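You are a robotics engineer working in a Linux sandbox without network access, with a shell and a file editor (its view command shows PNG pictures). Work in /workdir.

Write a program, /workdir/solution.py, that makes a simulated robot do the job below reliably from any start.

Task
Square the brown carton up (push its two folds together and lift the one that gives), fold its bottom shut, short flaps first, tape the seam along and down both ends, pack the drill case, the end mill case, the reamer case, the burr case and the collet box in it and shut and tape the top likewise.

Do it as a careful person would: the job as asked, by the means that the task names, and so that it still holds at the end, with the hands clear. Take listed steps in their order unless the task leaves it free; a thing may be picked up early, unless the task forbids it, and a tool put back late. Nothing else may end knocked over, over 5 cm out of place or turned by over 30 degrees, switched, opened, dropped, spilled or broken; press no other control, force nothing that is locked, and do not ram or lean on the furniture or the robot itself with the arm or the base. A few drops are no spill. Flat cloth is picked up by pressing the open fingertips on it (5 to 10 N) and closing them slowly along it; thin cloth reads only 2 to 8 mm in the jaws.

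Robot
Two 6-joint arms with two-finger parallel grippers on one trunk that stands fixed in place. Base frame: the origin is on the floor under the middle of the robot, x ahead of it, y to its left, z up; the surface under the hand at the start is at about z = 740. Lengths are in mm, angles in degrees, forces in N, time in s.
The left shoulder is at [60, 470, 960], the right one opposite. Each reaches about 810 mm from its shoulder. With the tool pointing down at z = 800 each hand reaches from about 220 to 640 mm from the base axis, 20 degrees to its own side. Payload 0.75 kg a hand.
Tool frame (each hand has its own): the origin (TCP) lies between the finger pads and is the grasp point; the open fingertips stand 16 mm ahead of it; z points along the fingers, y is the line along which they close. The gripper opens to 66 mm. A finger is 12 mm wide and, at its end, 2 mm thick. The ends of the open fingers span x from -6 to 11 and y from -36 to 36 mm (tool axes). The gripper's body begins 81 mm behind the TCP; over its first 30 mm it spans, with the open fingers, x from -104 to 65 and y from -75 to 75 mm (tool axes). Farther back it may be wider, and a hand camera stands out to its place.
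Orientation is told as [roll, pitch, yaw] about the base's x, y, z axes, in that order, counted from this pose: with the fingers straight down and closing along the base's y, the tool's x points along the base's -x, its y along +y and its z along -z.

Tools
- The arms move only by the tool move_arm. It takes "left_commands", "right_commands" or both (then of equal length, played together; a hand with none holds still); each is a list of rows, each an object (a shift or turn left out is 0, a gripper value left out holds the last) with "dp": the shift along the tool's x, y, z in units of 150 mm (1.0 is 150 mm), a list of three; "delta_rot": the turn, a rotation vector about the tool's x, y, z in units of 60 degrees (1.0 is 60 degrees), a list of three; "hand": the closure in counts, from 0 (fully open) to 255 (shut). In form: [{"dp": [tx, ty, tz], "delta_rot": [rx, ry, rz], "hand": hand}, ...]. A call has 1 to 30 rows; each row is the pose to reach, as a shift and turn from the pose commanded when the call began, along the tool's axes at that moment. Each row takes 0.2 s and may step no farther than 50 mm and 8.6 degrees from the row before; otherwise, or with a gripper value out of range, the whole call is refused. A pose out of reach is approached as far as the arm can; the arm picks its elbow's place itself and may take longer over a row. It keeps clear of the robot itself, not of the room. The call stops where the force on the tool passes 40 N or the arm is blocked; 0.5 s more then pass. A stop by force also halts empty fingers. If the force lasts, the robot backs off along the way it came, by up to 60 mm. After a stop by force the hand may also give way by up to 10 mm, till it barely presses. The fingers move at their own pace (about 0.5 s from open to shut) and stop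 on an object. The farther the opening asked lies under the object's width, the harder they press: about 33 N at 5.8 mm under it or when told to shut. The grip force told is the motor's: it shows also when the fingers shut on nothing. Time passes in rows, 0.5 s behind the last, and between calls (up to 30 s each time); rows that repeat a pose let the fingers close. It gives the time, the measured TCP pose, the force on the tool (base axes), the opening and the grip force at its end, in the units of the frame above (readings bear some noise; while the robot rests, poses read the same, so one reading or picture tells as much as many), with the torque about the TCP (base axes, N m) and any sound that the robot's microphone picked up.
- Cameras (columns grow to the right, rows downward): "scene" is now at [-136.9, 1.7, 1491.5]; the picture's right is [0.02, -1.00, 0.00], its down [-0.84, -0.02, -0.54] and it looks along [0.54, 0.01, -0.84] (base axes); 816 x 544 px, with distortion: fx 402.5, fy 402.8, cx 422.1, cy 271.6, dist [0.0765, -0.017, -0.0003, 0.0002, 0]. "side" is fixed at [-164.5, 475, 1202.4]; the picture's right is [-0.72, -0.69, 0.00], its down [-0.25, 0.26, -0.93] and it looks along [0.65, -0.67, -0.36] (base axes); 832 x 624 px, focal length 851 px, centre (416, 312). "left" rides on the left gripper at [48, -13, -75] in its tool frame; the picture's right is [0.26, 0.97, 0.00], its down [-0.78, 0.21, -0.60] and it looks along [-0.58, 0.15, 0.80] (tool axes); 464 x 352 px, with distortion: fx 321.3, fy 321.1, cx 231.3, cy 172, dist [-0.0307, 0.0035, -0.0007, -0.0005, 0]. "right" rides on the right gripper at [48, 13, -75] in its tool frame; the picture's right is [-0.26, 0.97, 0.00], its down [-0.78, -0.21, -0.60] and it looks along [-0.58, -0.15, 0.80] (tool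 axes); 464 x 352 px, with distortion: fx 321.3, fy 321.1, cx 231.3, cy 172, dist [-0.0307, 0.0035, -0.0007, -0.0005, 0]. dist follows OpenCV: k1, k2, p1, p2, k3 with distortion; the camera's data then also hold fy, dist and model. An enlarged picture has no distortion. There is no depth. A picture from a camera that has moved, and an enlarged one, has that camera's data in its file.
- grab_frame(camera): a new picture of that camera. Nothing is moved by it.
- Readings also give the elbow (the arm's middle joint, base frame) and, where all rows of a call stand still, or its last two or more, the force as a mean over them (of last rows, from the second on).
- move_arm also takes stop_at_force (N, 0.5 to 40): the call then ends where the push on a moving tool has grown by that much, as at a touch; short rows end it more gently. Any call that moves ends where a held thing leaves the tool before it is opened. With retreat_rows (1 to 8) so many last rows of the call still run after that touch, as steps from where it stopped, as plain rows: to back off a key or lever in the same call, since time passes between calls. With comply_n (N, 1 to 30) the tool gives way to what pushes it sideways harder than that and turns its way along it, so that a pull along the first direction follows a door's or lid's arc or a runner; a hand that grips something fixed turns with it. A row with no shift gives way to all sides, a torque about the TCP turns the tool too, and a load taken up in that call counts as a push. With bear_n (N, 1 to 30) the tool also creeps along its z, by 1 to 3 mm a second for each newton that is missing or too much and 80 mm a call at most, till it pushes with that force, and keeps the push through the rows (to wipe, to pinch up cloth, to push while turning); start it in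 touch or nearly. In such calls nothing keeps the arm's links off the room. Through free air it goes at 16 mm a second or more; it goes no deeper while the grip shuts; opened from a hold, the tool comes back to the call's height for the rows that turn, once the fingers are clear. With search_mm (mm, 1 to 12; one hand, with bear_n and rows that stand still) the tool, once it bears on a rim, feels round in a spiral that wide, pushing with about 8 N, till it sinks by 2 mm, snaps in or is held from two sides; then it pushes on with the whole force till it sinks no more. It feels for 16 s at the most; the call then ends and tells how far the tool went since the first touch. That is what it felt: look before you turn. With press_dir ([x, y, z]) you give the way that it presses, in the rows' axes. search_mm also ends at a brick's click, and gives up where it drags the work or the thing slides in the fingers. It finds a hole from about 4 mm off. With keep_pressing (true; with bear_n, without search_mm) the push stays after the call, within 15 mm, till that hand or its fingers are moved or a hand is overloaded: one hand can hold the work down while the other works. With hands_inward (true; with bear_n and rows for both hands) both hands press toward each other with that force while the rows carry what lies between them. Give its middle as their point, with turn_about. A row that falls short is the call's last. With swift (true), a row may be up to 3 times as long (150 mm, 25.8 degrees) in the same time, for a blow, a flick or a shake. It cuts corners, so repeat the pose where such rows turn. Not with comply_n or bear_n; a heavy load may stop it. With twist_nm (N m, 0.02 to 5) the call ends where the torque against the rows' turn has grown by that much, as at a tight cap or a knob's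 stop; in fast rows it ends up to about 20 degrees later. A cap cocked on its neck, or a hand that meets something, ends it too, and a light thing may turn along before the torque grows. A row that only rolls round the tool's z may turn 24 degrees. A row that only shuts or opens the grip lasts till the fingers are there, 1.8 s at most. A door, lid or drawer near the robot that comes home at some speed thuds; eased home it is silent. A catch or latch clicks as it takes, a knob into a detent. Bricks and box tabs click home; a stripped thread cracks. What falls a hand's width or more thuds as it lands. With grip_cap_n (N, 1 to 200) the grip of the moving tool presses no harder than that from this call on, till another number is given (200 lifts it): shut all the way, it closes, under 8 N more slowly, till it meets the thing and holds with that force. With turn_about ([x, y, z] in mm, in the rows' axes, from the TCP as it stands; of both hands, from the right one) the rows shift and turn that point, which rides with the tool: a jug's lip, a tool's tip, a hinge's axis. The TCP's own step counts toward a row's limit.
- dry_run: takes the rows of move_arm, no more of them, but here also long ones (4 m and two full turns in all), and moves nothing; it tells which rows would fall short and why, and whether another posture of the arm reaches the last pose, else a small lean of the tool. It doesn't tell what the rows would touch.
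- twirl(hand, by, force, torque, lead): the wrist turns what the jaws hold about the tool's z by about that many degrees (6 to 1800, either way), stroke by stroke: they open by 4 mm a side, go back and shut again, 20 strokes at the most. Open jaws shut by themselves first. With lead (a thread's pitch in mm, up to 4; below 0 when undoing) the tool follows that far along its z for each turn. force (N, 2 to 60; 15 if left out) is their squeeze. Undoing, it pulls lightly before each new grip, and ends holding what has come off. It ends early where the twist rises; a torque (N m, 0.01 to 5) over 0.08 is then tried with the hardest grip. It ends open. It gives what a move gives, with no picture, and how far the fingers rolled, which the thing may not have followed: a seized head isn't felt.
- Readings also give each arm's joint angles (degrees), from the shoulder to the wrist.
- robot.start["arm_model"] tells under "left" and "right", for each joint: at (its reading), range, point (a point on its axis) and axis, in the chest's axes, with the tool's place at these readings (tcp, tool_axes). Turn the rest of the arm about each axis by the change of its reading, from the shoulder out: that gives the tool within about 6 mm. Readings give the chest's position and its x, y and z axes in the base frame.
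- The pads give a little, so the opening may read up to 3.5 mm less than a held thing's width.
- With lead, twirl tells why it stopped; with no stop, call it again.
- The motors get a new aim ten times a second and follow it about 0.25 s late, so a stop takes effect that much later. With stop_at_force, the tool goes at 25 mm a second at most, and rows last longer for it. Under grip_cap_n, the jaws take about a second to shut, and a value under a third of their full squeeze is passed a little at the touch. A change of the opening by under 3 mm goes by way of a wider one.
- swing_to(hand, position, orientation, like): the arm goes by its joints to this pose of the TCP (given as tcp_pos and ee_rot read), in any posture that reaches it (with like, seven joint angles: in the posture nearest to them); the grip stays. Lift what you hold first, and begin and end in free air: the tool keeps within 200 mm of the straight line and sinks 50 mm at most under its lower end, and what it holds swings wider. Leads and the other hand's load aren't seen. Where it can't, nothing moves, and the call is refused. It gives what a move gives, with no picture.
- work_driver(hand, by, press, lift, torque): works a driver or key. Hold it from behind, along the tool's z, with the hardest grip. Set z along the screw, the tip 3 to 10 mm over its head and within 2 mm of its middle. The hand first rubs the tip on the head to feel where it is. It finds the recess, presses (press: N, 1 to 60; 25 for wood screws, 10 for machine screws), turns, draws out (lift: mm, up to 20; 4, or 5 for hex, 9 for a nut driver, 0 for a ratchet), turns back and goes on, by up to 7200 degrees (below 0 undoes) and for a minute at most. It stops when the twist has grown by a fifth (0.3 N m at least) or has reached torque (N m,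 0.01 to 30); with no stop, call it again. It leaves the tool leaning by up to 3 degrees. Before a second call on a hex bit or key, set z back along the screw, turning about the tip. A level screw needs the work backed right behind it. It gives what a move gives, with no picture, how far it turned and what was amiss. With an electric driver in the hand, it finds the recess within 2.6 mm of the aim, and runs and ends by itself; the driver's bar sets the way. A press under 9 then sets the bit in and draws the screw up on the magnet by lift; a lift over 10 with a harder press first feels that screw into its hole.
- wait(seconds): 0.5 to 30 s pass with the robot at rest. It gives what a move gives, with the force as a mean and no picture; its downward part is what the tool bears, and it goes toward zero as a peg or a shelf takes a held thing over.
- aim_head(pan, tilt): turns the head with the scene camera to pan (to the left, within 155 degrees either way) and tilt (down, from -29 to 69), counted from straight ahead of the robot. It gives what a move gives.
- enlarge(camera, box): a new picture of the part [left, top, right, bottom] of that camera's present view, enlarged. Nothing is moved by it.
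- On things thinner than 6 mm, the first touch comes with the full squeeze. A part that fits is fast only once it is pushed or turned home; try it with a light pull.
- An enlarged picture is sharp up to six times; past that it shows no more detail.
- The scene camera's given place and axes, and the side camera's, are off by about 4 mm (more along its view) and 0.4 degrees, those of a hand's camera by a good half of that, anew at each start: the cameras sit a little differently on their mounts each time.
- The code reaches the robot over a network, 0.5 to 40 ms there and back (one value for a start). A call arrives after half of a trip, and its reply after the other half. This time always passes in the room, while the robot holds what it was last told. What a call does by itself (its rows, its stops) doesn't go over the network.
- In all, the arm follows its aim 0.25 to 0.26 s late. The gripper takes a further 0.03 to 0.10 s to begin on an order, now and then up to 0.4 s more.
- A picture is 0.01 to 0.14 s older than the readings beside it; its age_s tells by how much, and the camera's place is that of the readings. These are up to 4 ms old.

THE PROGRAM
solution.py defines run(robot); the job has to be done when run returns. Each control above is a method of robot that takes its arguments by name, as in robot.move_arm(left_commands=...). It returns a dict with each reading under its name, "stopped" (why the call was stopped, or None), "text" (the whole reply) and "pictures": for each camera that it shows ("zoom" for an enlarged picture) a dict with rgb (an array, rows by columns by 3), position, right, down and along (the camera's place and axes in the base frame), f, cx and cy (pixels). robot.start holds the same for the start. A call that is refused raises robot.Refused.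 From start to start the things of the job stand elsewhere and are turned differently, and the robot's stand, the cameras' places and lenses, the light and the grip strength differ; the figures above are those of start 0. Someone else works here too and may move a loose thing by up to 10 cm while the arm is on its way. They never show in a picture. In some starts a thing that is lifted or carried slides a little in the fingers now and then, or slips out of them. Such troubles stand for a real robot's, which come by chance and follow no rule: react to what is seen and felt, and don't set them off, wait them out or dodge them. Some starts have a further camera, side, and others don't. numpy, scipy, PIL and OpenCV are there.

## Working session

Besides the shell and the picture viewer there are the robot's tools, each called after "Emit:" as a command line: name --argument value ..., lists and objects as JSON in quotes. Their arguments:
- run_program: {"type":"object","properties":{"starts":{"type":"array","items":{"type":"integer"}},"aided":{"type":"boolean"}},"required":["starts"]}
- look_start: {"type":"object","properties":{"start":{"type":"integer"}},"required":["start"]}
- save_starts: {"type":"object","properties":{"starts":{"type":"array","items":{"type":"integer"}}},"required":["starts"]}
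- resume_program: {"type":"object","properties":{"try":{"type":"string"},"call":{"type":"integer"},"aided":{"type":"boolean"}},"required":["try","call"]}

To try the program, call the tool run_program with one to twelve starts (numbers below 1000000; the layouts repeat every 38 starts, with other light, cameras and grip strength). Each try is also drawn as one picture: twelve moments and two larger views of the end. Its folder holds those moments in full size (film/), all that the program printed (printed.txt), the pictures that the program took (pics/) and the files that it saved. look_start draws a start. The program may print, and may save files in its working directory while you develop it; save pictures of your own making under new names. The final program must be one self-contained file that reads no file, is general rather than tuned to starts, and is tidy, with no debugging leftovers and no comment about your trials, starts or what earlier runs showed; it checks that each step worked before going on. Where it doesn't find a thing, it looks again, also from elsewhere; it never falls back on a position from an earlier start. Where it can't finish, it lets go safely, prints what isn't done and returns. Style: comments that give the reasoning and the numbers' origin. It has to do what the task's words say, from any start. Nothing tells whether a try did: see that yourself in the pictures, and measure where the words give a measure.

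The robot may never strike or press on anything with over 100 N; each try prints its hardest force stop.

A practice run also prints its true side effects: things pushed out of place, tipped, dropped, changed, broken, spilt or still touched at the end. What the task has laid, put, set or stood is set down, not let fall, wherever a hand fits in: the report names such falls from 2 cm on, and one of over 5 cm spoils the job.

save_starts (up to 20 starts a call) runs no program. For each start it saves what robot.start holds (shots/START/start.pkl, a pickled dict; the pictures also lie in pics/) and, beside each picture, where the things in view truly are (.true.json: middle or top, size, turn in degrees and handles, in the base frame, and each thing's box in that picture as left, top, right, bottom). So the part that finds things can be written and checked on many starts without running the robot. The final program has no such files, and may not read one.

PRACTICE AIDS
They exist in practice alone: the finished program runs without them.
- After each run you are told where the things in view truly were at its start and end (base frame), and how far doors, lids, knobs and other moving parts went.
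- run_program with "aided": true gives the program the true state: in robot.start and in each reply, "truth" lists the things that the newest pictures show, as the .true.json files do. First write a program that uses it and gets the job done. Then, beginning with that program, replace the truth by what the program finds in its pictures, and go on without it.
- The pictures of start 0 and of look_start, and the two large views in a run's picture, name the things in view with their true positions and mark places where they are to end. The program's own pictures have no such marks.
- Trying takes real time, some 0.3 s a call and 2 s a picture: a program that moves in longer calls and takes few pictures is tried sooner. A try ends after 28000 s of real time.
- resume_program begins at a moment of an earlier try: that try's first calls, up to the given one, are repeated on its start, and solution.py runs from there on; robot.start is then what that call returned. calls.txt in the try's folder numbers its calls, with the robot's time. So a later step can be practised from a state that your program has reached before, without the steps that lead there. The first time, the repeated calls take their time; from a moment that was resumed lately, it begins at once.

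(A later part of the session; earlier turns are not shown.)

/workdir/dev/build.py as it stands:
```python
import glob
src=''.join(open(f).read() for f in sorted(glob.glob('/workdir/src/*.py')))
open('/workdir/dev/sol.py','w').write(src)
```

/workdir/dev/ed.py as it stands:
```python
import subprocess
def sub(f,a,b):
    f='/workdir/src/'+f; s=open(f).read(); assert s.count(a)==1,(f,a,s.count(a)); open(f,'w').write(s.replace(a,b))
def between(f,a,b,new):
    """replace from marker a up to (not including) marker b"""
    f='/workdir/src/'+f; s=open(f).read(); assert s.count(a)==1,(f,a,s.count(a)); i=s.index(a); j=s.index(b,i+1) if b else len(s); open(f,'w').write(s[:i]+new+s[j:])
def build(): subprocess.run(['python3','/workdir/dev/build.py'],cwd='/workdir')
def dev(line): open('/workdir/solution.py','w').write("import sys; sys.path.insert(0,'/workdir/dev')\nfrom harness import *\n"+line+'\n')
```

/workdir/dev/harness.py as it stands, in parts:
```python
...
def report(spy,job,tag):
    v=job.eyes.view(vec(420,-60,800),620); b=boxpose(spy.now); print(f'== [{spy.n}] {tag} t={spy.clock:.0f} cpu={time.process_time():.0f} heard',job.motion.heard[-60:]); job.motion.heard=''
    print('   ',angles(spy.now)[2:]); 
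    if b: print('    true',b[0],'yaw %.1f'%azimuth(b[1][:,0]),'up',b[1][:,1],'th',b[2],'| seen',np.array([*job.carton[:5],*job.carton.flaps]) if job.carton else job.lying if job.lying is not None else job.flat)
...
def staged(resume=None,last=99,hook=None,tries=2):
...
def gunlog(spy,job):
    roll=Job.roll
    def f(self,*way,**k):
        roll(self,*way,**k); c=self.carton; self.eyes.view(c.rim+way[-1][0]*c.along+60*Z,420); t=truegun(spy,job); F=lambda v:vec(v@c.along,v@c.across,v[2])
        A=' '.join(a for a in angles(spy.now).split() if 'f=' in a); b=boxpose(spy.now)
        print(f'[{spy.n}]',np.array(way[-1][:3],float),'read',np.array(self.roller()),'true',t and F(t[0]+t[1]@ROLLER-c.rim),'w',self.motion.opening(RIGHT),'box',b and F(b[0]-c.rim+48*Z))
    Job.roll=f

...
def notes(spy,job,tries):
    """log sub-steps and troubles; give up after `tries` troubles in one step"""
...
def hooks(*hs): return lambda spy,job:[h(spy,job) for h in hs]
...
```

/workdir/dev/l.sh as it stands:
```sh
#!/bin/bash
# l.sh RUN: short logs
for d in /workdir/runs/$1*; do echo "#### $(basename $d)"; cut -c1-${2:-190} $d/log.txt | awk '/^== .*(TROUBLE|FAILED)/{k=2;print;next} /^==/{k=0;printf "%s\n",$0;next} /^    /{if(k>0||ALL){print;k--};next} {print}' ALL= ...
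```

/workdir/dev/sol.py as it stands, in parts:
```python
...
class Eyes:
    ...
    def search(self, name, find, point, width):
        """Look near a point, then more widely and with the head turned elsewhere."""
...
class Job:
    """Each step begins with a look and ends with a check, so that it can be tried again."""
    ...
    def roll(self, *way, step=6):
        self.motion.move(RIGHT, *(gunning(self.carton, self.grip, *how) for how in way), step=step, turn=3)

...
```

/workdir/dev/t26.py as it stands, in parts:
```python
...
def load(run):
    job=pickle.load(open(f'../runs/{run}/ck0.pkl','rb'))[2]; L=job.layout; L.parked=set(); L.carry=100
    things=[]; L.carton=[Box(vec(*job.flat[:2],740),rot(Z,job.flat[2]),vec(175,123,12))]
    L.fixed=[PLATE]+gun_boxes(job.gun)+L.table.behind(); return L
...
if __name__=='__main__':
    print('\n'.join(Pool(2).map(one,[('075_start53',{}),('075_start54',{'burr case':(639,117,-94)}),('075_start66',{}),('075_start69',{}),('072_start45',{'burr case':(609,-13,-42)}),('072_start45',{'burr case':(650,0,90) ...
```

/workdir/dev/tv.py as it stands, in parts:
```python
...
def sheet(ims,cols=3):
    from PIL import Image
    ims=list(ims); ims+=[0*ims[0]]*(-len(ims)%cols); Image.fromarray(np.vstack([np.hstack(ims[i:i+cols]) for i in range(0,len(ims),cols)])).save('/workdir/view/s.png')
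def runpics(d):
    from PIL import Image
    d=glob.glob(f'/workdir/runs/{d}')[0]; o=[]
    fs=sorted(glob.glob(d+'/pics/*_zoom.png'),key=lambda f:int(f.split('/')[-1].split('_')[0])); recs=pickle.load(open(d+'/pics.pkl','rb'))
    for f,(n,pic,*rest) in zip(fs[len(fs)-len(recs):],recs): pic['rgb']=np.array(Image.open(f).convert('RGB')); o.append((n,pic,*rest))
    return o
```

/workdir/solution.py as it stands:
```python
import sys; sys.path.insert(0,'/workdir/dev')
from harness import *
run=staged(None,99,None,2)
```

Emit:
run_program --starts '[53,69,80,86]' --aided true

```text
start 53: the program ran to its end; ended at 1098 s after 516 calls; force stops 0; side effects: none; picture: runs/077_start53/film.png
truly, at the start (base frame, mm): brown carton middle [345.0, -305.0, 742.0], turned -73.0 degrees; drill case middle [347.0, -126.0, 751.0], turned -163.0 degrees; brown carton inside top [304.0, -317.0, 818.0], turned -73.0 degrees; end mill case middle [320.0, 48.0, 752.0], turned -90.0 degrees; reamer case middle [494.0, -118.0, 753.0], turned -154.0 degrees; burr case middle [475.0, -22.0, 750.0], turned 175.0 degrees; collet box middle [421.0, 61.0, 764.0], turned 160.0 degrees; brown carton back bottom flap middle [306.0, -473.0, 751.0], turned to 0.0 degrees (shut 90.0, open 0.0); brown carton front bottom flap middle [262.0, -330.0, 742.0], turned to 0.0 degrees (shut 90.0, open 0.0); brown carton left bottom flap middle [258.0, -305.0, 748.0], turned to 0.0 degrees (shut 90.0, open 0.0); brown carton right bottom flap middle [318.0, -496.0, 744.0], turned to -0.0 degrees (shut 90.0, open 0.0); brown carton back wall middle [389.0, -448.0, 751.0], turned to 178.0 degrees (shut 90.0, open 0.0); brown carton left wall middle [337.0, -281.0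, 748.0], turned to 2.0 degrees (shut 90.0, open 0.0); brown carton right wall middle [396.0, -472.0, 744.0], turned to 2.0 degrees (shut 90.0, open 0.0); brown carton back top flap middle [471.0, -422.0, 751.0], turned to 0.0 degrees (shut 90.0, open 0.0); brown carton left top flap middle [416.0, -256.0, 748.0], turned to 0.0 degrees (shut 90.0, open 0.0)
truly, at the end (base frame, mm): brown carton middle [333.0, -154.0, 864.0], turned -41.0 degrees; drill case middle [473.0, -760.0, 751.0], turned 0.0 degrees; brown carton inside top [383.0, -96.0, 906.0], turned -41.0 degrees; end mill case middle [504.0, 168.0, 752.0], turned 90.0 degrees; reamer case middle [578.0, -763.0, 753.0], turned 90.0 degrees; burr case middle [429.0, 176.0, 750.0], turned 89.0 degrees; collet box middle [598.0, 195.0, 764.0], turned -89.0 degrees; brown carton left bottom flap middle [336.0, -57.0, 907.0], turned to 92.1 degrees (shut 90.0, open 0.0); brown carton back bottom flap middle [413.0, -71.0, 912.0], turned to 90.4 degrees (shut 90.0, open 0.0); brown carton back wall middle [438.0, -42.0, 864.0], turned to 92.2 degrees (shut 90.0, open 0.0); brown carton left wall middle [309.0, -31.0, 864.0], turned to 87.8 degrees (shut 90.0, open 0.0)
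truly, parts that move: brown carton back bottom flap turns from 90 (shut) to 0 (open) degrees: 0 at the start, -1.5 to 90.4 on the way, 90.4 at the end; brown carton front bottom flap turns from 90 (shut) to 0 (open) degrees: 0 at the start, -0.1 to 90.4 on the way, 90.2 at the end; brown carton left bottom flap turns from 90 (shut) to 0 (open) degrees: 0 at the start, 0 to 161.3 on the way, 92.1 at the end; brown carton right bottom flap turns from 90 (shut) to 0 (open) degrees: -0 at the start, -0 to 161.9 on the way, 92.1 at the end; brown carton back wall turns from 90 (shut) to 0 (open) degrees: 178 at the start, 81.7 to 178 on the way, 92.2 at the end; brown carton left wall turns from 90 (shut) to 0 (open) degrees: 2 at the start, 2 to 98.3 on the way, 87.8 at the end; brown carton right wall turns from 90 (shut) to 0 (open) degrees: 2 at the start, 2 to 98.3 on the way, 87.8 at the end; brown carton back top flap turns from 90 (shut) to 0 (open) degrees: 0 at the start, 0 to 2.5 on the way, 2 at the end

start 69: the program ran to its end; ended at 345 s after 157 calls; force stops 2, the hardest at 40 N; side effects: none; picture: runs/077_start69/film.png
truly, at the start (base frame, mm): brown carton middle [433.0, -295.0, 742.0], turned -98.0 degrees; drill case middle [343.0, -20.0, 751.0], turned -21.0 degrees; brown carton inside top [391.0, -289.0, 818.0], turned -98.0 degrees; end mill case middle [351.0, 104.0, 752.0], turned -65.0 degrees; reamer case middle [366.0, -99.0, 753.0], turned 10.0 degrees; burr case middle [487.0, -29.0, 750.0], turned 33.0 degrees; collet box middle [534.0, 110.0, 764.0], turned -96.0 degrees; brown carton front bottom flap middle [347.0, -283.0, 742.0], turned to 0.0 degrees (shut 90.0, open 0.0); brown carton left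 bottom flap middle [355.0, -258.0, 748.0], turned to 0.0 degrees (shut 90.0, open 0.0); brown carton back bottom flap middle [326.0, -431.0, 751.0], turned to 0.0 degrees (shut 90.0, open 0.0); brown carton back wall middle [411.0, -443.0, 751.0], turned to 178.0 degrees (shut 90.0, open 0.0); brown carton left wall middle [436.0, -270.0, 748.0], turned to 2.0 degrees (shut 90.0, open 0.0); brown carton right bottom flap middle [326.0, -457.0, 744.0], turned to -0.0 degrees (shut 90.0, open 0.0); brown carton right wall middle [408.0, -468.0, 744.0], turned to 2.0 degrees (shut 90.0, open 0.0); brown carton left top flap middle [518.0, -282.0, 748.0], turned to 0.0 degrees (shut 90.0, open 0.0); brown carton front top flap middle [518.0, -307.0, 742.0], turned to 0.0 degrees (shut 90.0, open 0.0)
truly, at the end (base frame, mm): brown carton middle [433.0, -295.0, 742.0], turned -98.0 degrees; drill case middle [311.0, 195.0, 751.0], turned 1.0 degrees; brown carton inside top [391.0, -289.0, 818.0], turned -98.0 degrees; end mill case middle [477.0, 167.0, 752.0], turned 91.0 degrees; reamer case middle [366.0, -99.0, 753.0], turned 10.0 degrees; burr case middle [487.0, -29.0, 750.0], turned 33.0 degrees; collet box middle [582.0, 153.0, 764.0], turned -88.0 degrees; taped white parcel middle [770.0, 50.0, 790.0], turned -86.0 degrees; brown carton left wall middle [436.0, -270.0, 748.0], turned to 2.0 degrees (shut 90.0, open 0.0); brown carton left top flap middle [518.0, -282.0, 748.0], turned to 0.0 degrees (shut 90.0, open 0.0); brown carton left bottom flap middle [355.0, -258.0, 748.0], turned to 0.0 degrees (shut 90.0, open 0.0); brown carton front top flap middle [518.0, -307.0, 742.0], turned to 0.0 degrees (shut 90.0, open 0.0); brown carton front bottom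 flap middle [347.0, -283.0, 742.0], turned to 0.0 degrees (shut 90.0, open 0.0)
truly, parts that move: brown carton front bottom flap turns from 90 (shut) to 0 (open) degrees: 0 at the start, 0 to 0 on the way, 0 at the end; brown carton left bottom flap turns from 90 (shut) to 0 (open) degrees: 0 at the start, 0 to 0 on the way, 0 at the end; brown carton back bottom flap turns from 90 (shut) to 0 (open) degrees: 0 at the start, 0 to 0 on the way, 0 at the end; brown carton back wall turns from 90 (shut) to 0 (open) degrees: 178 at the start, 178 to 178 on the way, 178 at the end; brown carton left wall turns from 90 (shut) to 0 (open) degrees: 2 at the start, 2 to 2 on the way, 2 at the end; brown carton right bottom flap turns from 90 (shut) to 0 (open) degrees: -0 at the start, -0 to -0 on the way, -0 at the end; brown carton right wall turns from 90 (shut) to 0 (open) degrees: 2 at the start, 2 to 2 on the way, 2 at the end; brown carton left top flap turns from 90 (shut) to 0 (open) degrees: 0 at the start, 0 to 0 on the way, 0 at the end

start 80: the program ran to its end; ended at 743 s after 380 calls; force stops 0; side effects: pk carton back bottom is still touched; pk carton front bottom is still touched; picture: runs/077_start80/film.png
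truly, at the start (base frame, mm): brown carton middle [389.0, -263.0, 742.0], turned -84.0 degrees; drill case middle [349.0, -57.0, 751.0], turned -40.0 degrees; brown carton inside top [348.0, -268.0, 818.0], turned -84.0 degrees; end mill case middle [398.0, 50.0, 752.0], turned 163.0 degrees; reamer case middle [533.0, -36.0, 753.0], turned -38.0 degrees; burr case middle [344.0, 133.0, 750.0], turned -3.0 degrees; collet box middle [515.0, 60.0, 764.0], turned 113.0 degrees; brown carton back wall middle [406.0, -412.0, 751.0], turned to 178.0 degrees (shut 90.0, open 0.0); brown carton back bottom flap middle [320.0, -421.0, 751.0], turned to 0.0 degrees (shut 90.0, open 0.0); brown carton left wall middle [387.0, -238.0, 748.0], turned to 2.0 degrees (shut 90.0, open 0.0); brown carton front bottom flap middle [304.0, -272.0, 742.0], turned to 0.0 degrees (shut 90.0, open 0.0); brown carton left bottom flap middle [305.0, -247.0, 748.0], turned to 0.0 degrees (shut 90.0, open 0.0); brown carton right wall middle [409.0, -437.0, 744.0], turned to 2.0 degrees (shut 90.0, open 0.0); brown carton right bottom flap middle [327.0, -446.0, 744.0], turned to -0.0 degrees (shut 90.0, open 0.0); brown carton back top flap middle [492.0, -402.0, 751.0], turned to 0.0 degrees (shut 90.0, open 0.0); brown carton left top flap middle [469.0, -229.0, 748.0], turned to 0.0 degrees (shut 90.0, open 0.0)
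truly, at the end (base frame, mm): brown carton middle [327.0, -153.0, 864.0], turned -38.0 degrees; drill case middle [321.0, 208.0, 751.0], turned 90.0 degrees; brown carton inside top [374.0, -93.0, 906.0], turned -38.0 degrees; end mill case middle [468.0, 161.0, 752.0], turned -90.0 degrees; reamer case middle [397.0, 204.0, 753.0], turned 90.0 degrees; burr case middle [560.0, 218.0, 750.0], turned -89.0 degrees; collet box middle [486.0, 252.0, 764.0], turned -90.0 degrees; brown carton left bottom flap middle [325.0, -55.0, 905.0], turned to 94.3 degrees (shut 90.0, open 0.0); brown carton front bottom flap middle [350.0, -123.0, 912.0], turned to 90.4 degrees (shut 90.0, open 0.0); brown carton back bottom flap middle [401.0, -64.0, 912.0], turned to 90.4 degrees (shut 90.0, open 0.0); brown carton left wall middle [296.0, -30.0, 864.0], turned to 88.8 degrees (shut 90.0, open 0.0); brown carton right bottom flap middle [426.0, -133.0, 907.0], turned to 92.4 degrees (shut 90.0, open 0.0); brown carton back wall middle [425.0, -34.0, 864.0], turned to 91.2 degrees (shut 90.0, open 0.0); brown carton right wall middle [456.0, -157.0, 864.0], turned to 88.8 degrees (shut 90.0, open 0.0); brown carton left top flap middle [296.0, -30.0, 781.0], turned to 0.0 degrees (shut 90.0, open 0.0); brown carton front top flap middle [326.0, -153.0, 778.0], turned to -0.8 degrees (shut 90.0, open 0.0)
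truly, parts that move: brown carton back wall turns from 90 (shut) to 0 (open) degrees: 178 at the start, 81.5 to 178 on the way, 91.2 at the end; brown carton back bottom flap turns from 90 (shut) to 0 (open) degrees: 0 at the start, -1.5 to 90.5 on the way, 90.4 at the end; brown carton left wall turns from 90 (shut) to 0 (open) degrees: 2 at the start, 2 to 98.5 on the way, 88.8 at the end; brown carton front bottom flap turns from 90 (shut) to 0 (open) degrees: 0 at the start, 0 to 90.5 on the way, 90.4 at the end; brown carton left bottom flap turns from 90 (shut) to 0 (open) degrees: 0 at the start, 0 to 161.1 on the way, 94.3 at the end; brown carton right wall turns from 90 (shut) to 0 (open) degrees: 2 at the start, 2 to 98.5 on the way, 88.8 at the end; brown carton right bottom flap turns from 90 (shut) to 0 (open) degrees: -0 at the start, -0 to 172 on the way, 92.4 at the end; brown carton back top flap turns from 90 (shut) to 0 (open) degrees: 0 at the start, -0.5 to 2.3 on the way, 1.3 at the end

start 86: the program ran to its end; ended at 586 s after 269 calls; force stops 0; side effects: pk carton back bottom is still touched; pk carton front bottom is still touched; picture: runs/077_start86/film.png
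truly, at the start (base frame, mm): brown carton middle [471.0, -113.0, 742.0], turned -91.0 degrees; drill case middle [468.0, 66.0, 751.0], turned -168.0 degrees; brown carton inside top [429.0, -112.0, 818.0], turned -91.0 degrees; end mill case middle [513.0, 278.0, 752.0], turned 56.0 degrees; reamer case middle [606.0, 50.0, 753.0], turned 117.0 degrees; burr case middle [622.0, 170.0, 750.0], turned -32.0 degrees; collet box middle [467.0, 159.0, 764.0], turned 161.0 degrees; brown carton left bottom flap middle [389.0, -86.0, 748.0], turned to 0.0 degrees (shut 90.0, open 0.0); brown carton front bottom flap middle [384.0, -111.0, 742.0], turned to 0.0 degrees (shut 90.0, open 0.0); brown carton left wall middle [471.0, -88.0, 748.0], turned to 2.0 degrees (shut 90.0, open 0.0); brown carton back bottom flap middle [381.0, -261.0, 751.0], turned to 0.0 degrees (shut 90.0, open 0.0); brown carton right bottom flap middle [384.0, -286.0, 744.0], turned to -0.0 degrees (shut 90.0, open 0.0); brown carton back wall middle [467.0, -263.0, 751.0], turned to 178.0 degrees (shut 90.0, open 0.0); brown carton left top flap middle [554.0, -90.0, 748.0], turned to 0.0 degrees (shut 90.0, open 0.0); brown carton right wall middle [467.0, -289.0, 744.0], turned to 2.0 degrees (shut 90.0, open 0.0); brown carton front top flap middle [557.0, -115.0, 742.0], turned to 0.0 degrees (shut 90.0, open 0.0)
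truly, at the end (base frame, mm): brown carton middle [337.0, -161.0, 864.0], turned -41.0 degrees; drill case middle [444.0, 354.0, 751.0], turned 92.0 degrees; brown carton inside top [387.0, -103.0, 906.0], turned -41.0 degrees; end mill case middle [513.0, 278.0, 752.0], turned 56.0 degrees; reamer case middle [606.0, 50.0, 753.0], turned 117.0 degrees; burr case middle [596.0, 299.0, 750.0], turned 85.0 degrees; collet box middle [592.0, 227.0, 764.0], turned -90.0 degrees; brown carton left bottom flap middle [340.0, -64.0, 906.0], turned to 92.7 degrees (shut 90.0, open 0.0); brown carton front bottom flap middle [362.0, -132.0, 912.0], turned to 90.4 degrees (shut 90.0, open 0.0); brown carton back bottom flap middle [417.0, -78.0, 912.0], turned to 90.3 degrees (shut 90.0, open 0.0); brown carton left wall middle [312.0, -38.0, 864.0], turned to 87.7 degrees (shut 90.0, open 0.0); brown carton right bottom flap middle [439.0, -145.0, 908.0], turned to 90.9 degrees (shut 90.0, open 0.0); brown carton back wall middle [442.0, -49.0, 864.0], turned to 92.3 degrees (shut 90.0, open 0.0); brown carton right wall middle [467.0, -171.0, 864.0], turned to 87.7 degrees (shut 90.0, open 0.0); brown carton left top flap middle [312.0, -39.0, 781.0], turned to 0.0 degrees (shut 90.0, open 0.0); brown carton front top flap middle [337.0, -161.0, 778.0], turned to -0.2 degrees (shut 90.0, open 0.0)
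truly, parts that move: brown carton left bottom flap turns from 90 (shut) to 0 (open) degrees: 0 at the start, 0 to 160.8 on the way, 92.7 at the end; brown carton front bottom flap turns from 90 (shut) to 0 (open) degrees: 0 at the start, -0.1 to 90.5 on the way, 90.4 at the end; brown carton left wall turns from 90 (shut) to 0 (open) degrees: 2 at the start, 2 to 97.3 on the way, 87.7 at the end; brown carton back bottom flap turns from 90 (shut) to 0 (open) degrees: 0 at the start, -1.5 to 90.4 on the way, 90.3 at the end; brown carton right bottom flap turns from 90 (shut) to 0 (open) degrees: -0 at the start, -0 to 161.6 on the way, 90.9 at the end; brown carton back wall turns from 90 (shut) to 0 (open) degrees: 178 at the start, 82.7 to 178 on the way, 92.3 at the end; brown carton left top flap turns from 90 (shut) to 0 (open) degrees: 0 at the start, 0 to 0 on the way, 0 at the end; brown carton right wall turns from 90 (shut) to 0 (open) degrees: 2 at the start, 2 to 97.3 on the way, 87.7 at the end
```

```bash
cd /workdir/dev; ./l.sh 077 220 | sed -E 's/np\.(float|int)64//g'
```

```text
#### 077_start53
== [50] 0 look over the table t=120 cpu=21 heard 
  [67] picked collet box left ((270), (-10), (0), (0)) [413.3  60.6 159.5   0. ] true [421.0, 61.0, 764.0] w 44.8 sunk -0.1
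  [87] picked end mill case left ((0.0), (0.0), (0.0), (0.0)) [310.9  47.   90.5   0. ] true [320.0, 48.0, 752.0] w 39.6 sunk 0.5
  [106] picked burr case left ((0.0), (20.0), (0.0), (-22.0)) [470.3 -22.5  -4.8   0. ] true [475.0, -22.0, 750.0] w 35.3 sunk -0.8
  [126] picked reamer case right ((180.0), (-10.0), (0.0), (0.0)) [ 484.7 -117.4   26.5    0. ] true [494.0, -118.0, 753.0] w 25.3 sunk -1.3
  [144] picked drill case right ((0.0), (0.0), (0.0), (0.0)) [ 338.7 -124.4   17.5    0. ] true [347.0, -126.0, 751.0] w 44.7 sunk -0.6
== [154] 1 make room t=342 cpu=49 heard 
  [190] fold gave True 6.5
== [198] 2 square the carton up t=444 cpu=57 heard 
== [214] 3 stand it bottom up t=482 cpu=61 heard 
  [245] fold_short_flaps [332.0, -165.0, 864.0] -41.0 90 fbf=-0.1 ftf=0.4 rbf=103.9 rtf=-0 rw=87.4
  [267] fold_long_flaps [342.0, -170.0, 864.0] -34.0 90 bbf=90.3 btf=1.3 bw=91.9 fbf=90.4 lbf=92.4 ltf=0 lw=88.1 rbf=92.3 rw=88.1
  [281] grip [-60.1 -17.5  -1.9] 54
  [311] strip whole True
  [312] NOTE heard: snap None
  at seal:2094
Trying to fold and tape its bottom: the seam is not taped shut from end to end.
== [327] TROUBLE t=730 cpu=95 heard eard: rip, ripheard: rip, ripheard: ripheard: ripheard: snap
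    [342.0, -164.0, 864.0] -34.0 90 bbf=90.4 bw=92.1 lbf=92.4 lw=87.9
    true [ 387.2 -102.1  864. ] yaw -34.0 up [ 0. -0. -1.] th 87.9 | seen [ 379.2 -101.5  146.6   -2.1  912.    90.    90.    90.    90. ]
  [365] fold_long_flaps [334.0, -164.0, 864.0] -41.0 90 bbf=90.4 bw=92.1 fbf=90.3 ftf=-0.2 lbf=92.3 ltf=0 lw=87.9 rbf=92.2 rw=87.9
  [379] grip [-59.7 -17.5  -1.5] 54
  [412] strip whole True
  [413] NOTE heard: snap None
  at seal:2094
Trying to fold and tape its bottom: the seam is not taped shut from end to end.
== [428] TROUBLE t=928 cpu=114 heard eard: rip, ripheard: rip, ripheard: ripheard: ripheard: snap
    [334.0, -159.0, 864.0] -41.0 90 bbf=90.4 bw=92.1 lbf=92.2 lw=87.9
    true [ 386.3 -103.1  864. ] yaw -41.0 up [ 0. -0. -1.] th 87.9 | seen [ 380.4 -103.   138.6   -3.4  912.    90.    95.    90.    90. ]
  [453] fold_long_flaps [334.0, -159.0, 864.0] -41.0 90 bbf=90.4 bw=92.1 fbf=90.3 ftf=-0.6 lbf=92.2 ltf=0 lw=87.9 rbf=92.1 rw=87.9
  [467] grip [-59.2 -17.5  -1.4] 55
  [499] strip whole True
  [500] NOTE heard: snap None
  at seal:2094
Trying to fold and tape its bottom: the seam is not taped shut from end to end.
== [515] TROUBLE t=1095 cpu=128 heard eard: rip, ripheard: rip, ripheard: ripheard: ripheard: snap
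    [333.0, -154.0, 864.0] -41.0 90 bbf=90.4 bw=92.2 lbf=92.1 lw=87.8
    true [385.6 -98.1 864. ] yaw -41.1 up [ 0. -0. -1.] th 87.8 | seen [379.3 -97.5 138.7  -3.2 912.   90.   95.   90.   90. ]
== [516] FAILED t=1095 cpu=129 heard 
    [333.0, -154.0, 864.0] -41.0 90 bbf=90.4 bw=92.2 lbf=92.1 lw=87.8
    true [385.6 -98.1 864. ] yaw -41.1 up [ 0. -0. -1.] th 87.8 | seen [379.3 -97.5 138.7  -3.2 912.   90.   95.   90.   90. ]
#### 077_start69
== [50] 0 look over the table t=122 cpu=19 heard 
  [67] NOTE  stopped in row 6 (left hand): the held thing left the tool; the commanded pose is now the measured o
  at clear_table:1782 > improve:1769 > f:101 > pick:1717 > move:376
Trying to make room: stopped in row 6 (left hand): the held thing left the tool; the commanded pose is now the measured one.
== [68] TROUBLE t=164 cpu=26 heard 
    [433.0, -295.0, 742.0] -98.0 0 bbf=0 btf=0 bw=178 ftf=0 lw=2 rbf=-0 rtf=-0 rw=2
    true [ 422.  -369.2  746.3] yaw -98.1 up [ 1.  -0.1  0. ] th 2.0 | seen [ 408.4 -373.   -97.8]
  [88] picked collet box left ((90), (-10), (0), (0)) [528.6 100.   83.7   0. ] true [533.0, 108.0, 764.0] w 44.4 sunk 2.4
  [107] picked end mill case left ((0.0), (0.0), (0.0), (0.0)) [343.5  95.5 114.5   0. ] true [351.0, 104.0, 752.0] w 39.5 sunk 1.4
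  [125] picked drill case left ((0.0), (0.0), (0.0), (0.0)) [335.7 -27.1 159.1   0. ] true [343.0, -20.0, 751.0] w 44.6 sunk 0.5
  [140] NOTE  stopped in row 2 (right hand): the force on the tool passed its limit at 40 N (the readings are from
  at clear_table:1782 > improve:1769 > f:101 > pick:1704 > move:376
Trying to make room: stopped in row 2 (right hand): the force on the tool passed its limit at 40 N (the readings are from after the stop); the commanded pose is now the measured one.
== [141] TROUBLE t=314 cpu=55 heard 
    [433.0, -295.0, 742.0] -98.0 0 fbf=0 ftf=0 lbf=0 ltf=0 lw=2
    true [ 422.1 -369.1  748.4] yaw -98.2 up [ 1.  -0.1 -0. ] th 2.0 | seen [ 408.4 -373.   -97.8]
  [155] NOTE  stopped in row 2 (right hand): the force on the tool passed its limit at 40 N (the readings are from
  at clear_table:1782 > improve:1769 > f:101 > pick:1704 > move:376
Trying to make room: stopped in row 2 (right hand): the force on the tool passed its limit at 40 N (the readings are from after the stop); the commanded pose is now the measured one.
== [156] TROUBLE t=345 cpu=67 heard 
    [433.0, -295.0, 742.0] -98.0 0 fbf=0 ftf=0 lbf=0 ltf=0 lw=2
    true [ 422.1 -369.1  748.4] yaw -98.2 up [ 1.  -0.1 -0. ] th 2.0 | seen [ 408.4 -373.   -97.8]
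== [157] FAILED t=345 cpu=67 heard 
    [433.0, -295.0, 742.0] -98.0 0 fbf=0 ftf=0 lbf=0 ltf=0 lw=2
    true [ 422.1 -369.1  748.4] yaw -98.2 up [ 1.  -0.1 -0. ] th 2.0 | seen [ 408.4 -373.   -97.8]
#### 077_start80
== [50] 0 look over the table t=120 cpu=20 heard 
  [66] picked burr case left ((0.0), (0.0), (0.0), (0.0)) [344.6 134.2  -2.8   0. ] true [344.0, 133.0, 750.0] w 35.5 sunk 1.3
  [84] picked collet box left ((0), (-10), (0), (0)) [515.7  62.9 113.    0. ] true [515.0, 60.0, 764.0] w 44.5 sunk 1.7
  [102] picked end mill case left ((0.0), (0.0), (0.0), (0.0)) [399.   50.2 163.7   0. ] true [398.0, 50.0, 752.0] w 39.6 sunk -3.9
  [120] picked reamer case left ((180.0), (40.0), (0.0), (0.0)) [535.4 -32.4 143.    0. ] true [533.0, -36.0, 753.0] w 25.4 sunk -0.4
  [139] picked drill case left ((0.0), (-10.0), (0.0), (0.0)) [350.6 -57.  140.3   0. ] true [349.0, -57.0, 751.0] w 44.9 sunk 0.2
== [148] 1 make room t=325 cpu=49 heard 
  [175] fold gave True 6.5
== [183] 2 square the carton up t=403 cpu=54 heard 
== [199] 3 stand it bottom up t=441 cpu=58 heard 
  [211] NOTE  stopped in row 2 (right hand): the held thing left the tool; the commanded pose is now the measured 
  [219] fold_short_flaps [323.0, -162.0, 864.0] -43.0 90 bbf=-1.4 fbf=0.2 rbf=104.5 rtf=-0 rw=87.3
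  [243] fold_long_flaps [331.0, -167.0, 864.0] -37.0 90 bbf=90.4 btf=0.1 bw=91.1 fbf=90.5 lbf=94.4 ltf=0 lw=88.9 rbf=92.5 rw=88.9
  [256] grip [-54.3 -17.5  -3.1] 53
  [286] strip whole True
  [287] NOTE heard: snap None
  [291] NOTE heard: thud stopped in row 13 (right hand): the held thing left the tool; the commanded pose is now the measured
  at seal:2091 > return_gun:2071 > travel:476 > glide:431 > send:349
Trying to fold and tape its bottom: stopped in row 13 (right hand): the held thing left the tool; the commanded pose is now the measured one.
== [292] TROUBLE t=639 cpu=78 heard rip, rip, ripheard: rip, ripheard: ripheard: snapheard: thud
    [330.0, -159.0, 864.0] -37.0 90 bbf=90.4 bw=91.1 lbf=94.3 lw=88.9
    true [377.5 -98.6 864. ] yaw -37.1 up [ 0. -0. -1.] th 88.9 | seen [ 376.4 -102.9  143.5   -0.4  912.    90.    90.    90.    95. ]
  [319] fold_long_flaps [330.0, -160.0, 864.0] -37.0 90 bbf=90.4 bw=91.2 fbf=90.4 ftf=-0.7 lbf=94.3 ltf=0 lw=88.8 rbf=92.5 rw=88.8
  at seal:2089 > fetch_gun:1962 > approach:1649 > <lambda>:1962 > look_at_gun:1628
Trying to fold and tape its bottom: the tape gun was not found.
== [337] TROUBLE t=691 cpu=91 heard 
    [330.0, -159.0, 864.0] -37.0 90 bbf=90.4 bw=91.2 fbf=90.4 ftf=-0.7 lbf=94.3 ltf=0 lw=88.8 rbf=92.5 rw=88.8
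    true [377.4 -98.5 863.9] yaw -37.0 up [-0.  0. -1.] th 88.8 | seen [376.5 -97.3 143.2  -2.4 912.   90.   90.   90.   90. ]
  [361] fold_long_flaps [327.0, -154.0, 864.0] -38.0 90 bbf=90.4 bw=91.2 fbf=90.4 ftf=-0.6 lbf=94.3 ltf=0 lw=88.8 rbf=92.4 rw=88.8
  at seal:2089 > fetch_gun:1962 > approach:1649 > <lambda>:1962 > look_at_gun:1628
Trying to fold and tape its bottom: the tape gun was not found.
== [379] TROUBLE t=743 cpu=104 heard 
    [327.0, -153.0, 864.0] -38.0 90 bbf=90.4 bw=91.2 fbf=90.4 ftf=-0.8 lbf=94.3 ltf=0 lw=88.8 rbf=92.4 rw=88.8
    true [375.9 -93.6 863.9] yaw -38.5 up [-0.  0. -1.] th 88.8 | seen [375.4 -92.4 142.2  -3.2 912.   90.   90.   90.   90. ]
== [380] FAILED t=743 cpu=104 heard 
    [327.0, -153.0, 864.0] -38.0 90 bbf=90.4 bw=91.2 fbf=90.4 ftf=-0.8 lbf=94.3 ltf=0 lw=88.8 rbf=92.4 rw=88.8
    true [375.9 -93.5 863.9] yaw -38.4 up [-0.  0. -1.] th 88.8 | seen [375.4 -92.4 142.2  -3.2 912.   90.   90.   90.   90. ]
#### 077_start86
== [50] 0 look over the table t=120 cpu=20 heard 
  [66] picked burr case left ((180.0), (10.0), (0.0), (-22.0)) [621.4 169.4 148.2   0. ] true [622.0, 170.0, 750.0] w 36.0 sunk -2.0
  [83] picked collet box left ((180), (0), (0), (0)) [463.4 159.9 161.7   0. ] true [467.0, 159.0, 764.0] w 44.5 sunk -0.4
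  [100] picked drill case left ((0.0), (0.0), (0.0), (0.0)) [462.3  68.1  12.2   0. ] true [468.0, 66.0, 751.0] w 44.7 sunk -0.5
== [109] 1 make room t=241 cpu=44 heard 
  [137] fold gave True 6.5
== [145] 2 square the carton up t=327 cpu=49 heard 
== [161] 3 stand it bottom up t=366 cpu=54 heard 
  [180] fold_short_flaps [330.0, -152.0, 864.0] -43.0 90 bbf=-1.4 fbf=-0.1 rbf=99.7 rw=87.4
  [201] fold_long_flaps [340.0, -153.0, 864.0] -38.0 90 bbf=90.4 bw=91 fbf=90.4 ftf=-0.4 lbf=92.8 ltf=0 lw=89 rbf=91.9 rw=89
  at seal:2089 > fetch_gun:1962 > approach:1651 > begin:485
Trying to fold and tape its bottom: the right hand cannot work at [ 403. -542.  768.].
== [203] TROUBLE t=452 cpu=72 heard 
    [340.0, -153.0, 864.0] -38.0 90 bbf=90.4 bw=91 fbf=90.4 ftf=-0.4 lbf=92.8 ltf=0 lw=89 rbf=91.9 rw=89
    true [388.5 -93.5 863.9] yaw -38.4 up [ 0.  0. -1.] th 89.0 | seen [382.  -95.2 142.1  -0.3 912.   90.   90.   90.   90. ]
  [227] fold_long_flaps [341.0, -147.0, 864.0] -35.0 90 bbf=90.4 bw=91.5 fbf=90.4 ftf=-0.1 lbf=92.8 ltf=0 lw=88.5 rbf=91.3 rw=88.5
  at seal:2089 > fetch_gun:1962 > approach:1651 > begin:485
Trying to fold and tape its bottom: the right hand cannot work at [ 403. -542.  768.].
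== [229] TROUBLE t=500 cpu=83 heard 
    [341.0, -147.0, 864.0] -35.0 90 bbf=90.4 bw=91.5 fbf=90.4 ftf=-0.1 lbf=92.8 ltf=0 lw=88.5 rbf=91.3 rw=88.5
    true [387.  -85.7 863.9] yaw -35.3 up [-0.  0. -1.] th 88.5 | seen [380.5 -87.8 145.1  -1.4 912.   90.   90.   90.   90. ]
  [266] fold_long_flaps [337.0, -161.0, 864.0] -41.0 90 bbf=90.3 bw=92.3 fbf=90.4 ftf=-0.2 lbf=92.7 ltf=0 lw=87.7 rbf=90.9 rw=87.7
  at seal:2089 > fetch_gun:1962 > approach:1651 > begin:485
Trying to fold and tape its bottom: the right hand cannot work at [ 403. -542.  768.].
== [268] TROUBLE t=583 cpu=104 heard 
    [337.0, -161.0, 864.0] -41.0 90 bbf=90.3 bw=92.3 fbf=90.4 ftf=-0.2 lbf=92.7 ltf=0 lw=87.7 rbf=90.9 rw=87.7
    true [ 389.5 -104.9  863.9] yaw -40.6 up [-0.  0. -1.] th 87.7 | seen [ 383.1 -106.9  139.7   -1.9  912.    90.    90.    90.    95. ]
== [269] FAILED t=583 cpu=104 heard 
    [337.0, -161.0, 864.0] -41.0 90 bbf=90.3 bw=92.3 fbf=90.4 ftf=-0.2 lbf=92.7 ltf=0 lw=87.7 rbf=90.9 rw=87.7
    true [ 389.5 -104.8  863.9] yaw -40.7 up [-0.  0. -1.] th 87.7 | seen [ 383.1 -106.9  139.7   -1.9  912.    90.    90.    90.    95. ]
```

```bash
cd /workdir/dev && cat q.py; ls ../runs/077_start53/pics | tail -12 | tr '\n' ' '; ls ../runs/077_start53/; python3 q.py 077_start53 326 427 514 -c 2
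```

```text
"""q.py RUN n n n ... [-c cols]: chosen zoom pictures"""
from tv import *
a=sys.argv[2:]; cols=3
if '-c' in a: cols=int(a[a.index('-c')+1]); a=a[:a.index('-c')]
P={n:p for n,p,*_ in runpics(sys.argv[1])}; ims=[]; w=min(640,1440//cols)
for n in map(int,a):
    n=min(P,key=lambda k:abs(k-n)); im=cv2.resize(P[n]['rgb'],(w,w*2//3),interpolation=cv2.INTER_AREA); cv2.putText(im,str(n),(4,18),0,.6,(255,0,255),2); ims.append(im)
sheet(ims,cols)
519_zoom.json 519_zoom.png 565_zoom.json 565_zoom.png 566_zoom.json 566_zoom.png 568_zoom.json 568_zoom.png 569_zoom.json 569_zoom.png 570_zoom.json 570_zoom.png calls.txt
ck0.pkl
ck1.pkl
ck2.pkl
ck3.pkl
film
film.png
log.txt
pics
pics.pkl
printed.txt
solution.py
```

View /workdir/view/s.png

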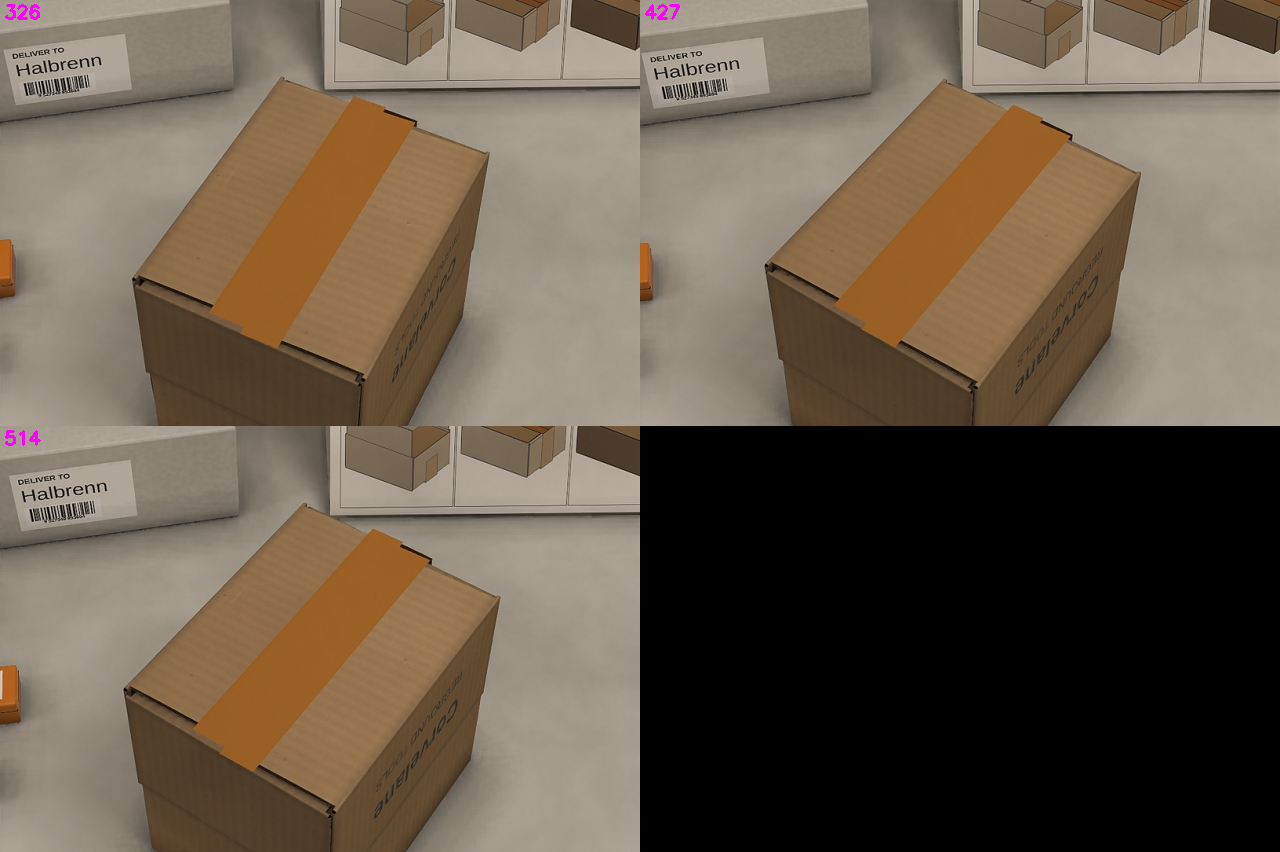

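```bash
cd /workdir/dev && sed -n 296,316p ../runs/077_start53/calls.txt | cut -c1-200; grep -n "== \[" ../runs/075_start53/log.txt | cut -c1-80 | head; python3 - <<'EOF'
from tv import *
ims=[]
for run,n in (('077_start80',292),('075_start53',None)):
    P={k:p for k,p,*_ in runpics(run)}
    if n is None:
        import re
        n=int(re.search(r'== \[(\d+)\] 4 ',open(f'../runs/{run}/log.txt').read()).group(1))-1
    n=min(P,key=lambda k:abs(k-n)); im=cv2.resize(P[n]['rgb'],(640,426),interpolation=cv2.INTER_AREA); cv2.putText(im,run+str(n),(4,18),0,.6,(255,0,255),2); ims.append(im)
sheet(ims,2)
EOF
cat x2.py
```

```text
296 671.0 s move_arm
297 676.4 s move_arm
298 677.3 s move_arm
299 678.0 s move_arm
300 678.8 s move_arm
301 679.5 s move_arm
302 680.2 s move_arm
303 681.0 s move_arm
304 681.7 s move_arm
305 682.5 s move_arm
306 683.2 s move_arm
307 683.9 s move_arm
308 685.9 s move_arm
309 689.1 s move_arm
310 693.2 s move_arm
311 695.0 s move_arm
312 699.6 s move_arm
313 701.9 s move_arm
314 705.5 s move_arm
315 712.2 s move_arm
316 716.9 s move_arm
1:== [50] 0 look over the table t=120 cpu=19 heard 
9:== [148] 1 make room t=334 cpu=51 heard 
13:== [192] 2 square the carton up t=438 cpu=59 heard 
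16:== [208] 3 stand it bottom up t=477 cpu=64 heard 
25:== [320] 4 fold and tape its bottom t=729 cpu=100 heard  ripheard: rip, riphe
28:== [338] 5 turn it over t=781 cpu=108 heard 
31:== [359] 6 spread its flaps t=825 cpu=117 heard 
35:== [380] 7 pack the drill case t=867 cpu=125 heard 
39:== [401] 8 pack the end mill case t=906 cpu=132 heard 
42:== [422] 9 pack the reamer case t=944 cpu=140 heard 
from harness import *
def lay(self,halfway):
    motion=self.motion
    self.roll(BEFORE_END, step=20); self.look_at_grip()
    for A,P in ((-116,(6,2)),(-106,(6,2)),(-106,(6,0))):
        print('---',A,P)
        self.roll((-145, -55, 282), step=20); motion.settle(RIGHT)
        self.roll((-135, -58, 282), (-116, -58, 282), (-116, -58, 282, (7, 0)), (A, -30, 282, (7, 2)))
        for level in range(-16,21,4): self.roll((A,level,282,P))
        self.roll((-88,18,279,(3,-2)),(-80,14,279,(3,-7)),step=3)
        self.roll((-80,50,279),BEFORE_END,step=20)
    raise Enough
def hook(spy,job):
    gunlog(spy,job); Job.lay_strip=lay
```

View /workdir/view/s.png

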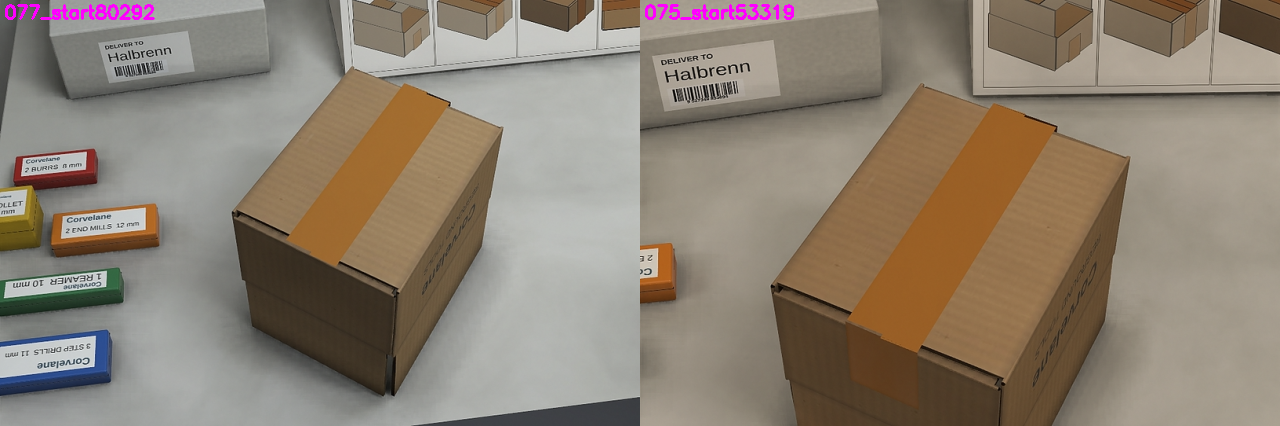

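```bash
cd /workdir/dev && sed -n 16,27p ../runs/075_start53/log.txt | cut -c1-200; sed -n 285,308p ../runs/075_start53/calls.txt | tr '\n' ';'; ls -la /workdir/src /workdir/.git 2>&1 | head -20
```

```text
== [208] 3 stand it bottom up t=477 cpu=64 heard 
    [324.0, -149.0, 864.0] -39.0 90 bbf=0 bw=107.5 fbf=0.2 lbf=0 rbf=-0 rw=72.5
    true [ 387.5 -105.9  863.7] yaw -39.0 up [ 0. -0. -1.] th 72.5 | seen [ 384.1 -107.   141.3  -16.9  912.     1.6   -0.3   -0.1   -0.4]
  [232] NOTE  stopped in row 2 (left hand): the held thing left the tool; the commanded pose is now the measured o
  [240] fold_short_flaps [331.0, -161.0, 864.0] -42.0 90 bbf=-1.4 fbf=-0.4 ftf=0.2 rbf=107.3 rtf=0 rw=87.3
  [264] fold_long_flaps [343.0, -166.0, 864.0] -34.0 90 bbf=90.5 bw=91.3 fbf=90.5 ftf=0.5 lbf=94 ltf=0 lw=88.7 rbf=95.2 rw=88.7
  [278] grip [-59.7 -17.5  -1.5] 54
  [304] NOTE heard: snap None
  [304] strip whole True
== [320] 4 fold and tape its bottom t=729 cpu=100 heard  ripheard: rip, ripheard: ripheard: ripheard: ripheard: snap
    [344.0, -159.0, 864.0] -34.0 90 bbf=90.5 bw=91.3 lbf=93.9 lw=88.7
    true [387.9 -96.7 863.9] yaw -33.8 up [ 0. -0. -1.] th 88.7 | seen [382.4 -96.8 145.6  -2.4 912.   90.   90.   90.   90. ]
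285 648.9 s move_arm;286 653.1 s move_arm;287 656.5 s move_arm;288 658.4 s move_arm;289 661.6 s move_arm;290 664.7 s move_arm;291 671.4 s move_arm;292 676.8 s move_arm;293 677.5 s move_arm;294 678.3 s move_arm;295 679.0 s move_arm;296 679.7 s move_arm;297 680.5 s move_arm;298 681.2 s move_arm;299 682.0 s move_arm;300 682.7 s move_arm;301 684.6 s move_arm;302 687.8 s move_arm;303 692.1 s move_arm;304 693.8 s move_arm;305 698.4 s move_arm;306 700.8 s move_arm;307 704.2 s move_arm;308 710.9 s move_arm;ls: cannot access '/workdir/.git': No such file or directory
/workdir/src:
total 132
drwxr-xr-x  2 agent agent  4096 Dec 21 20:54 .
drwxr-xr-x 10 agent agent  4096 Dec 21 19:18 ..
-rw-r--r--  1 agent agent  9106 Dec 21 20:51 a_model.py
-rw-r--r--  1 agent agent 13011 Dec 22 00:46 b_arms.py
-rw-r--r--  1 agent agent 26719 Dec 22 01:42 c_vision.py
-rw-r--r--  1 agent agent  6166 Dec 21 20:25 d_eyes.py
-rw-r--r--  1 agent agent 13477 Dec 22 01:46 e_paths.py
-rw-r--r--  1 agent agent  9712 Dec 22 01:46 f_plan.py
-rw-r--r--  1 agent agent 32459 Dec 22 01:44 g_job.py
```

```bash
cd /workdir/src && (git init -q . && git add -A && git -c user.name=a -c user.email=a@b commit -qm 077 && echo ok); cd ../dev && python3 - <<'EOF'
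from ed import *
s=open('harness.py').read()
s+='''
def before(name,tag):
    """save a checkpoint when Job.name is entered"""
    def hook(spy,job):
        g=getattr(Job,name)
        def f(self,*a):
            r=job.motion.robot; job.motion.robot=None; pickle.dump((spy.n,job,spy.truth),open(f'{tag}.pkl','wb')); job.motion.robot=r; print(f'[{spy.n}] saved {tag}')
            return g(self,*a)
        setattr(Job,name,f)
    return hook
def within_ck(path,fn,hook=None):
    @logged
    def run(spy):
        spy.n,job,spy.truth=pickle.load(open(glob.glob('/workdir/runs/'+path)[0],'rb')); job.motion.robot=spy
        if hook: hook(spy,job)
        notes(spy,job,0)
        try: fn(job)
        except Trouble: traceback.print_exc(file=sys.stdout)
        except Enough: pass
        report(spy,job,'END')
    return run
'''
open('harness.py','w').write(s)
open('x2.py','w').write('''from harness import *
def fine(spy,job):
    gunlog(spy,job); roll=Job.roll
    def f(self,*way,**k):
        if way[-1][2]==208 and k.get('step')==3:
            last=getattr(self,'lastway',None)
            for w in way:
                if last and abs(w[1]-last[1])>15:
                    for h in np.linspace(last[1],w[1],5)[1:]: roll(self,(w[0],h,*w[2:]),**k)
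                else: roll(self,w,**k)
                last=w
        else: roll(self,*way,**k)
        self.lastway=way[-1]
    Job.roll=f
''')
dev("import x2\nrun=staged('077_start53/ck3.pkl',4,hooks(x2.fine,before('tape','tape')),0)")
EOF
```

```text
bash: git: command not found
```

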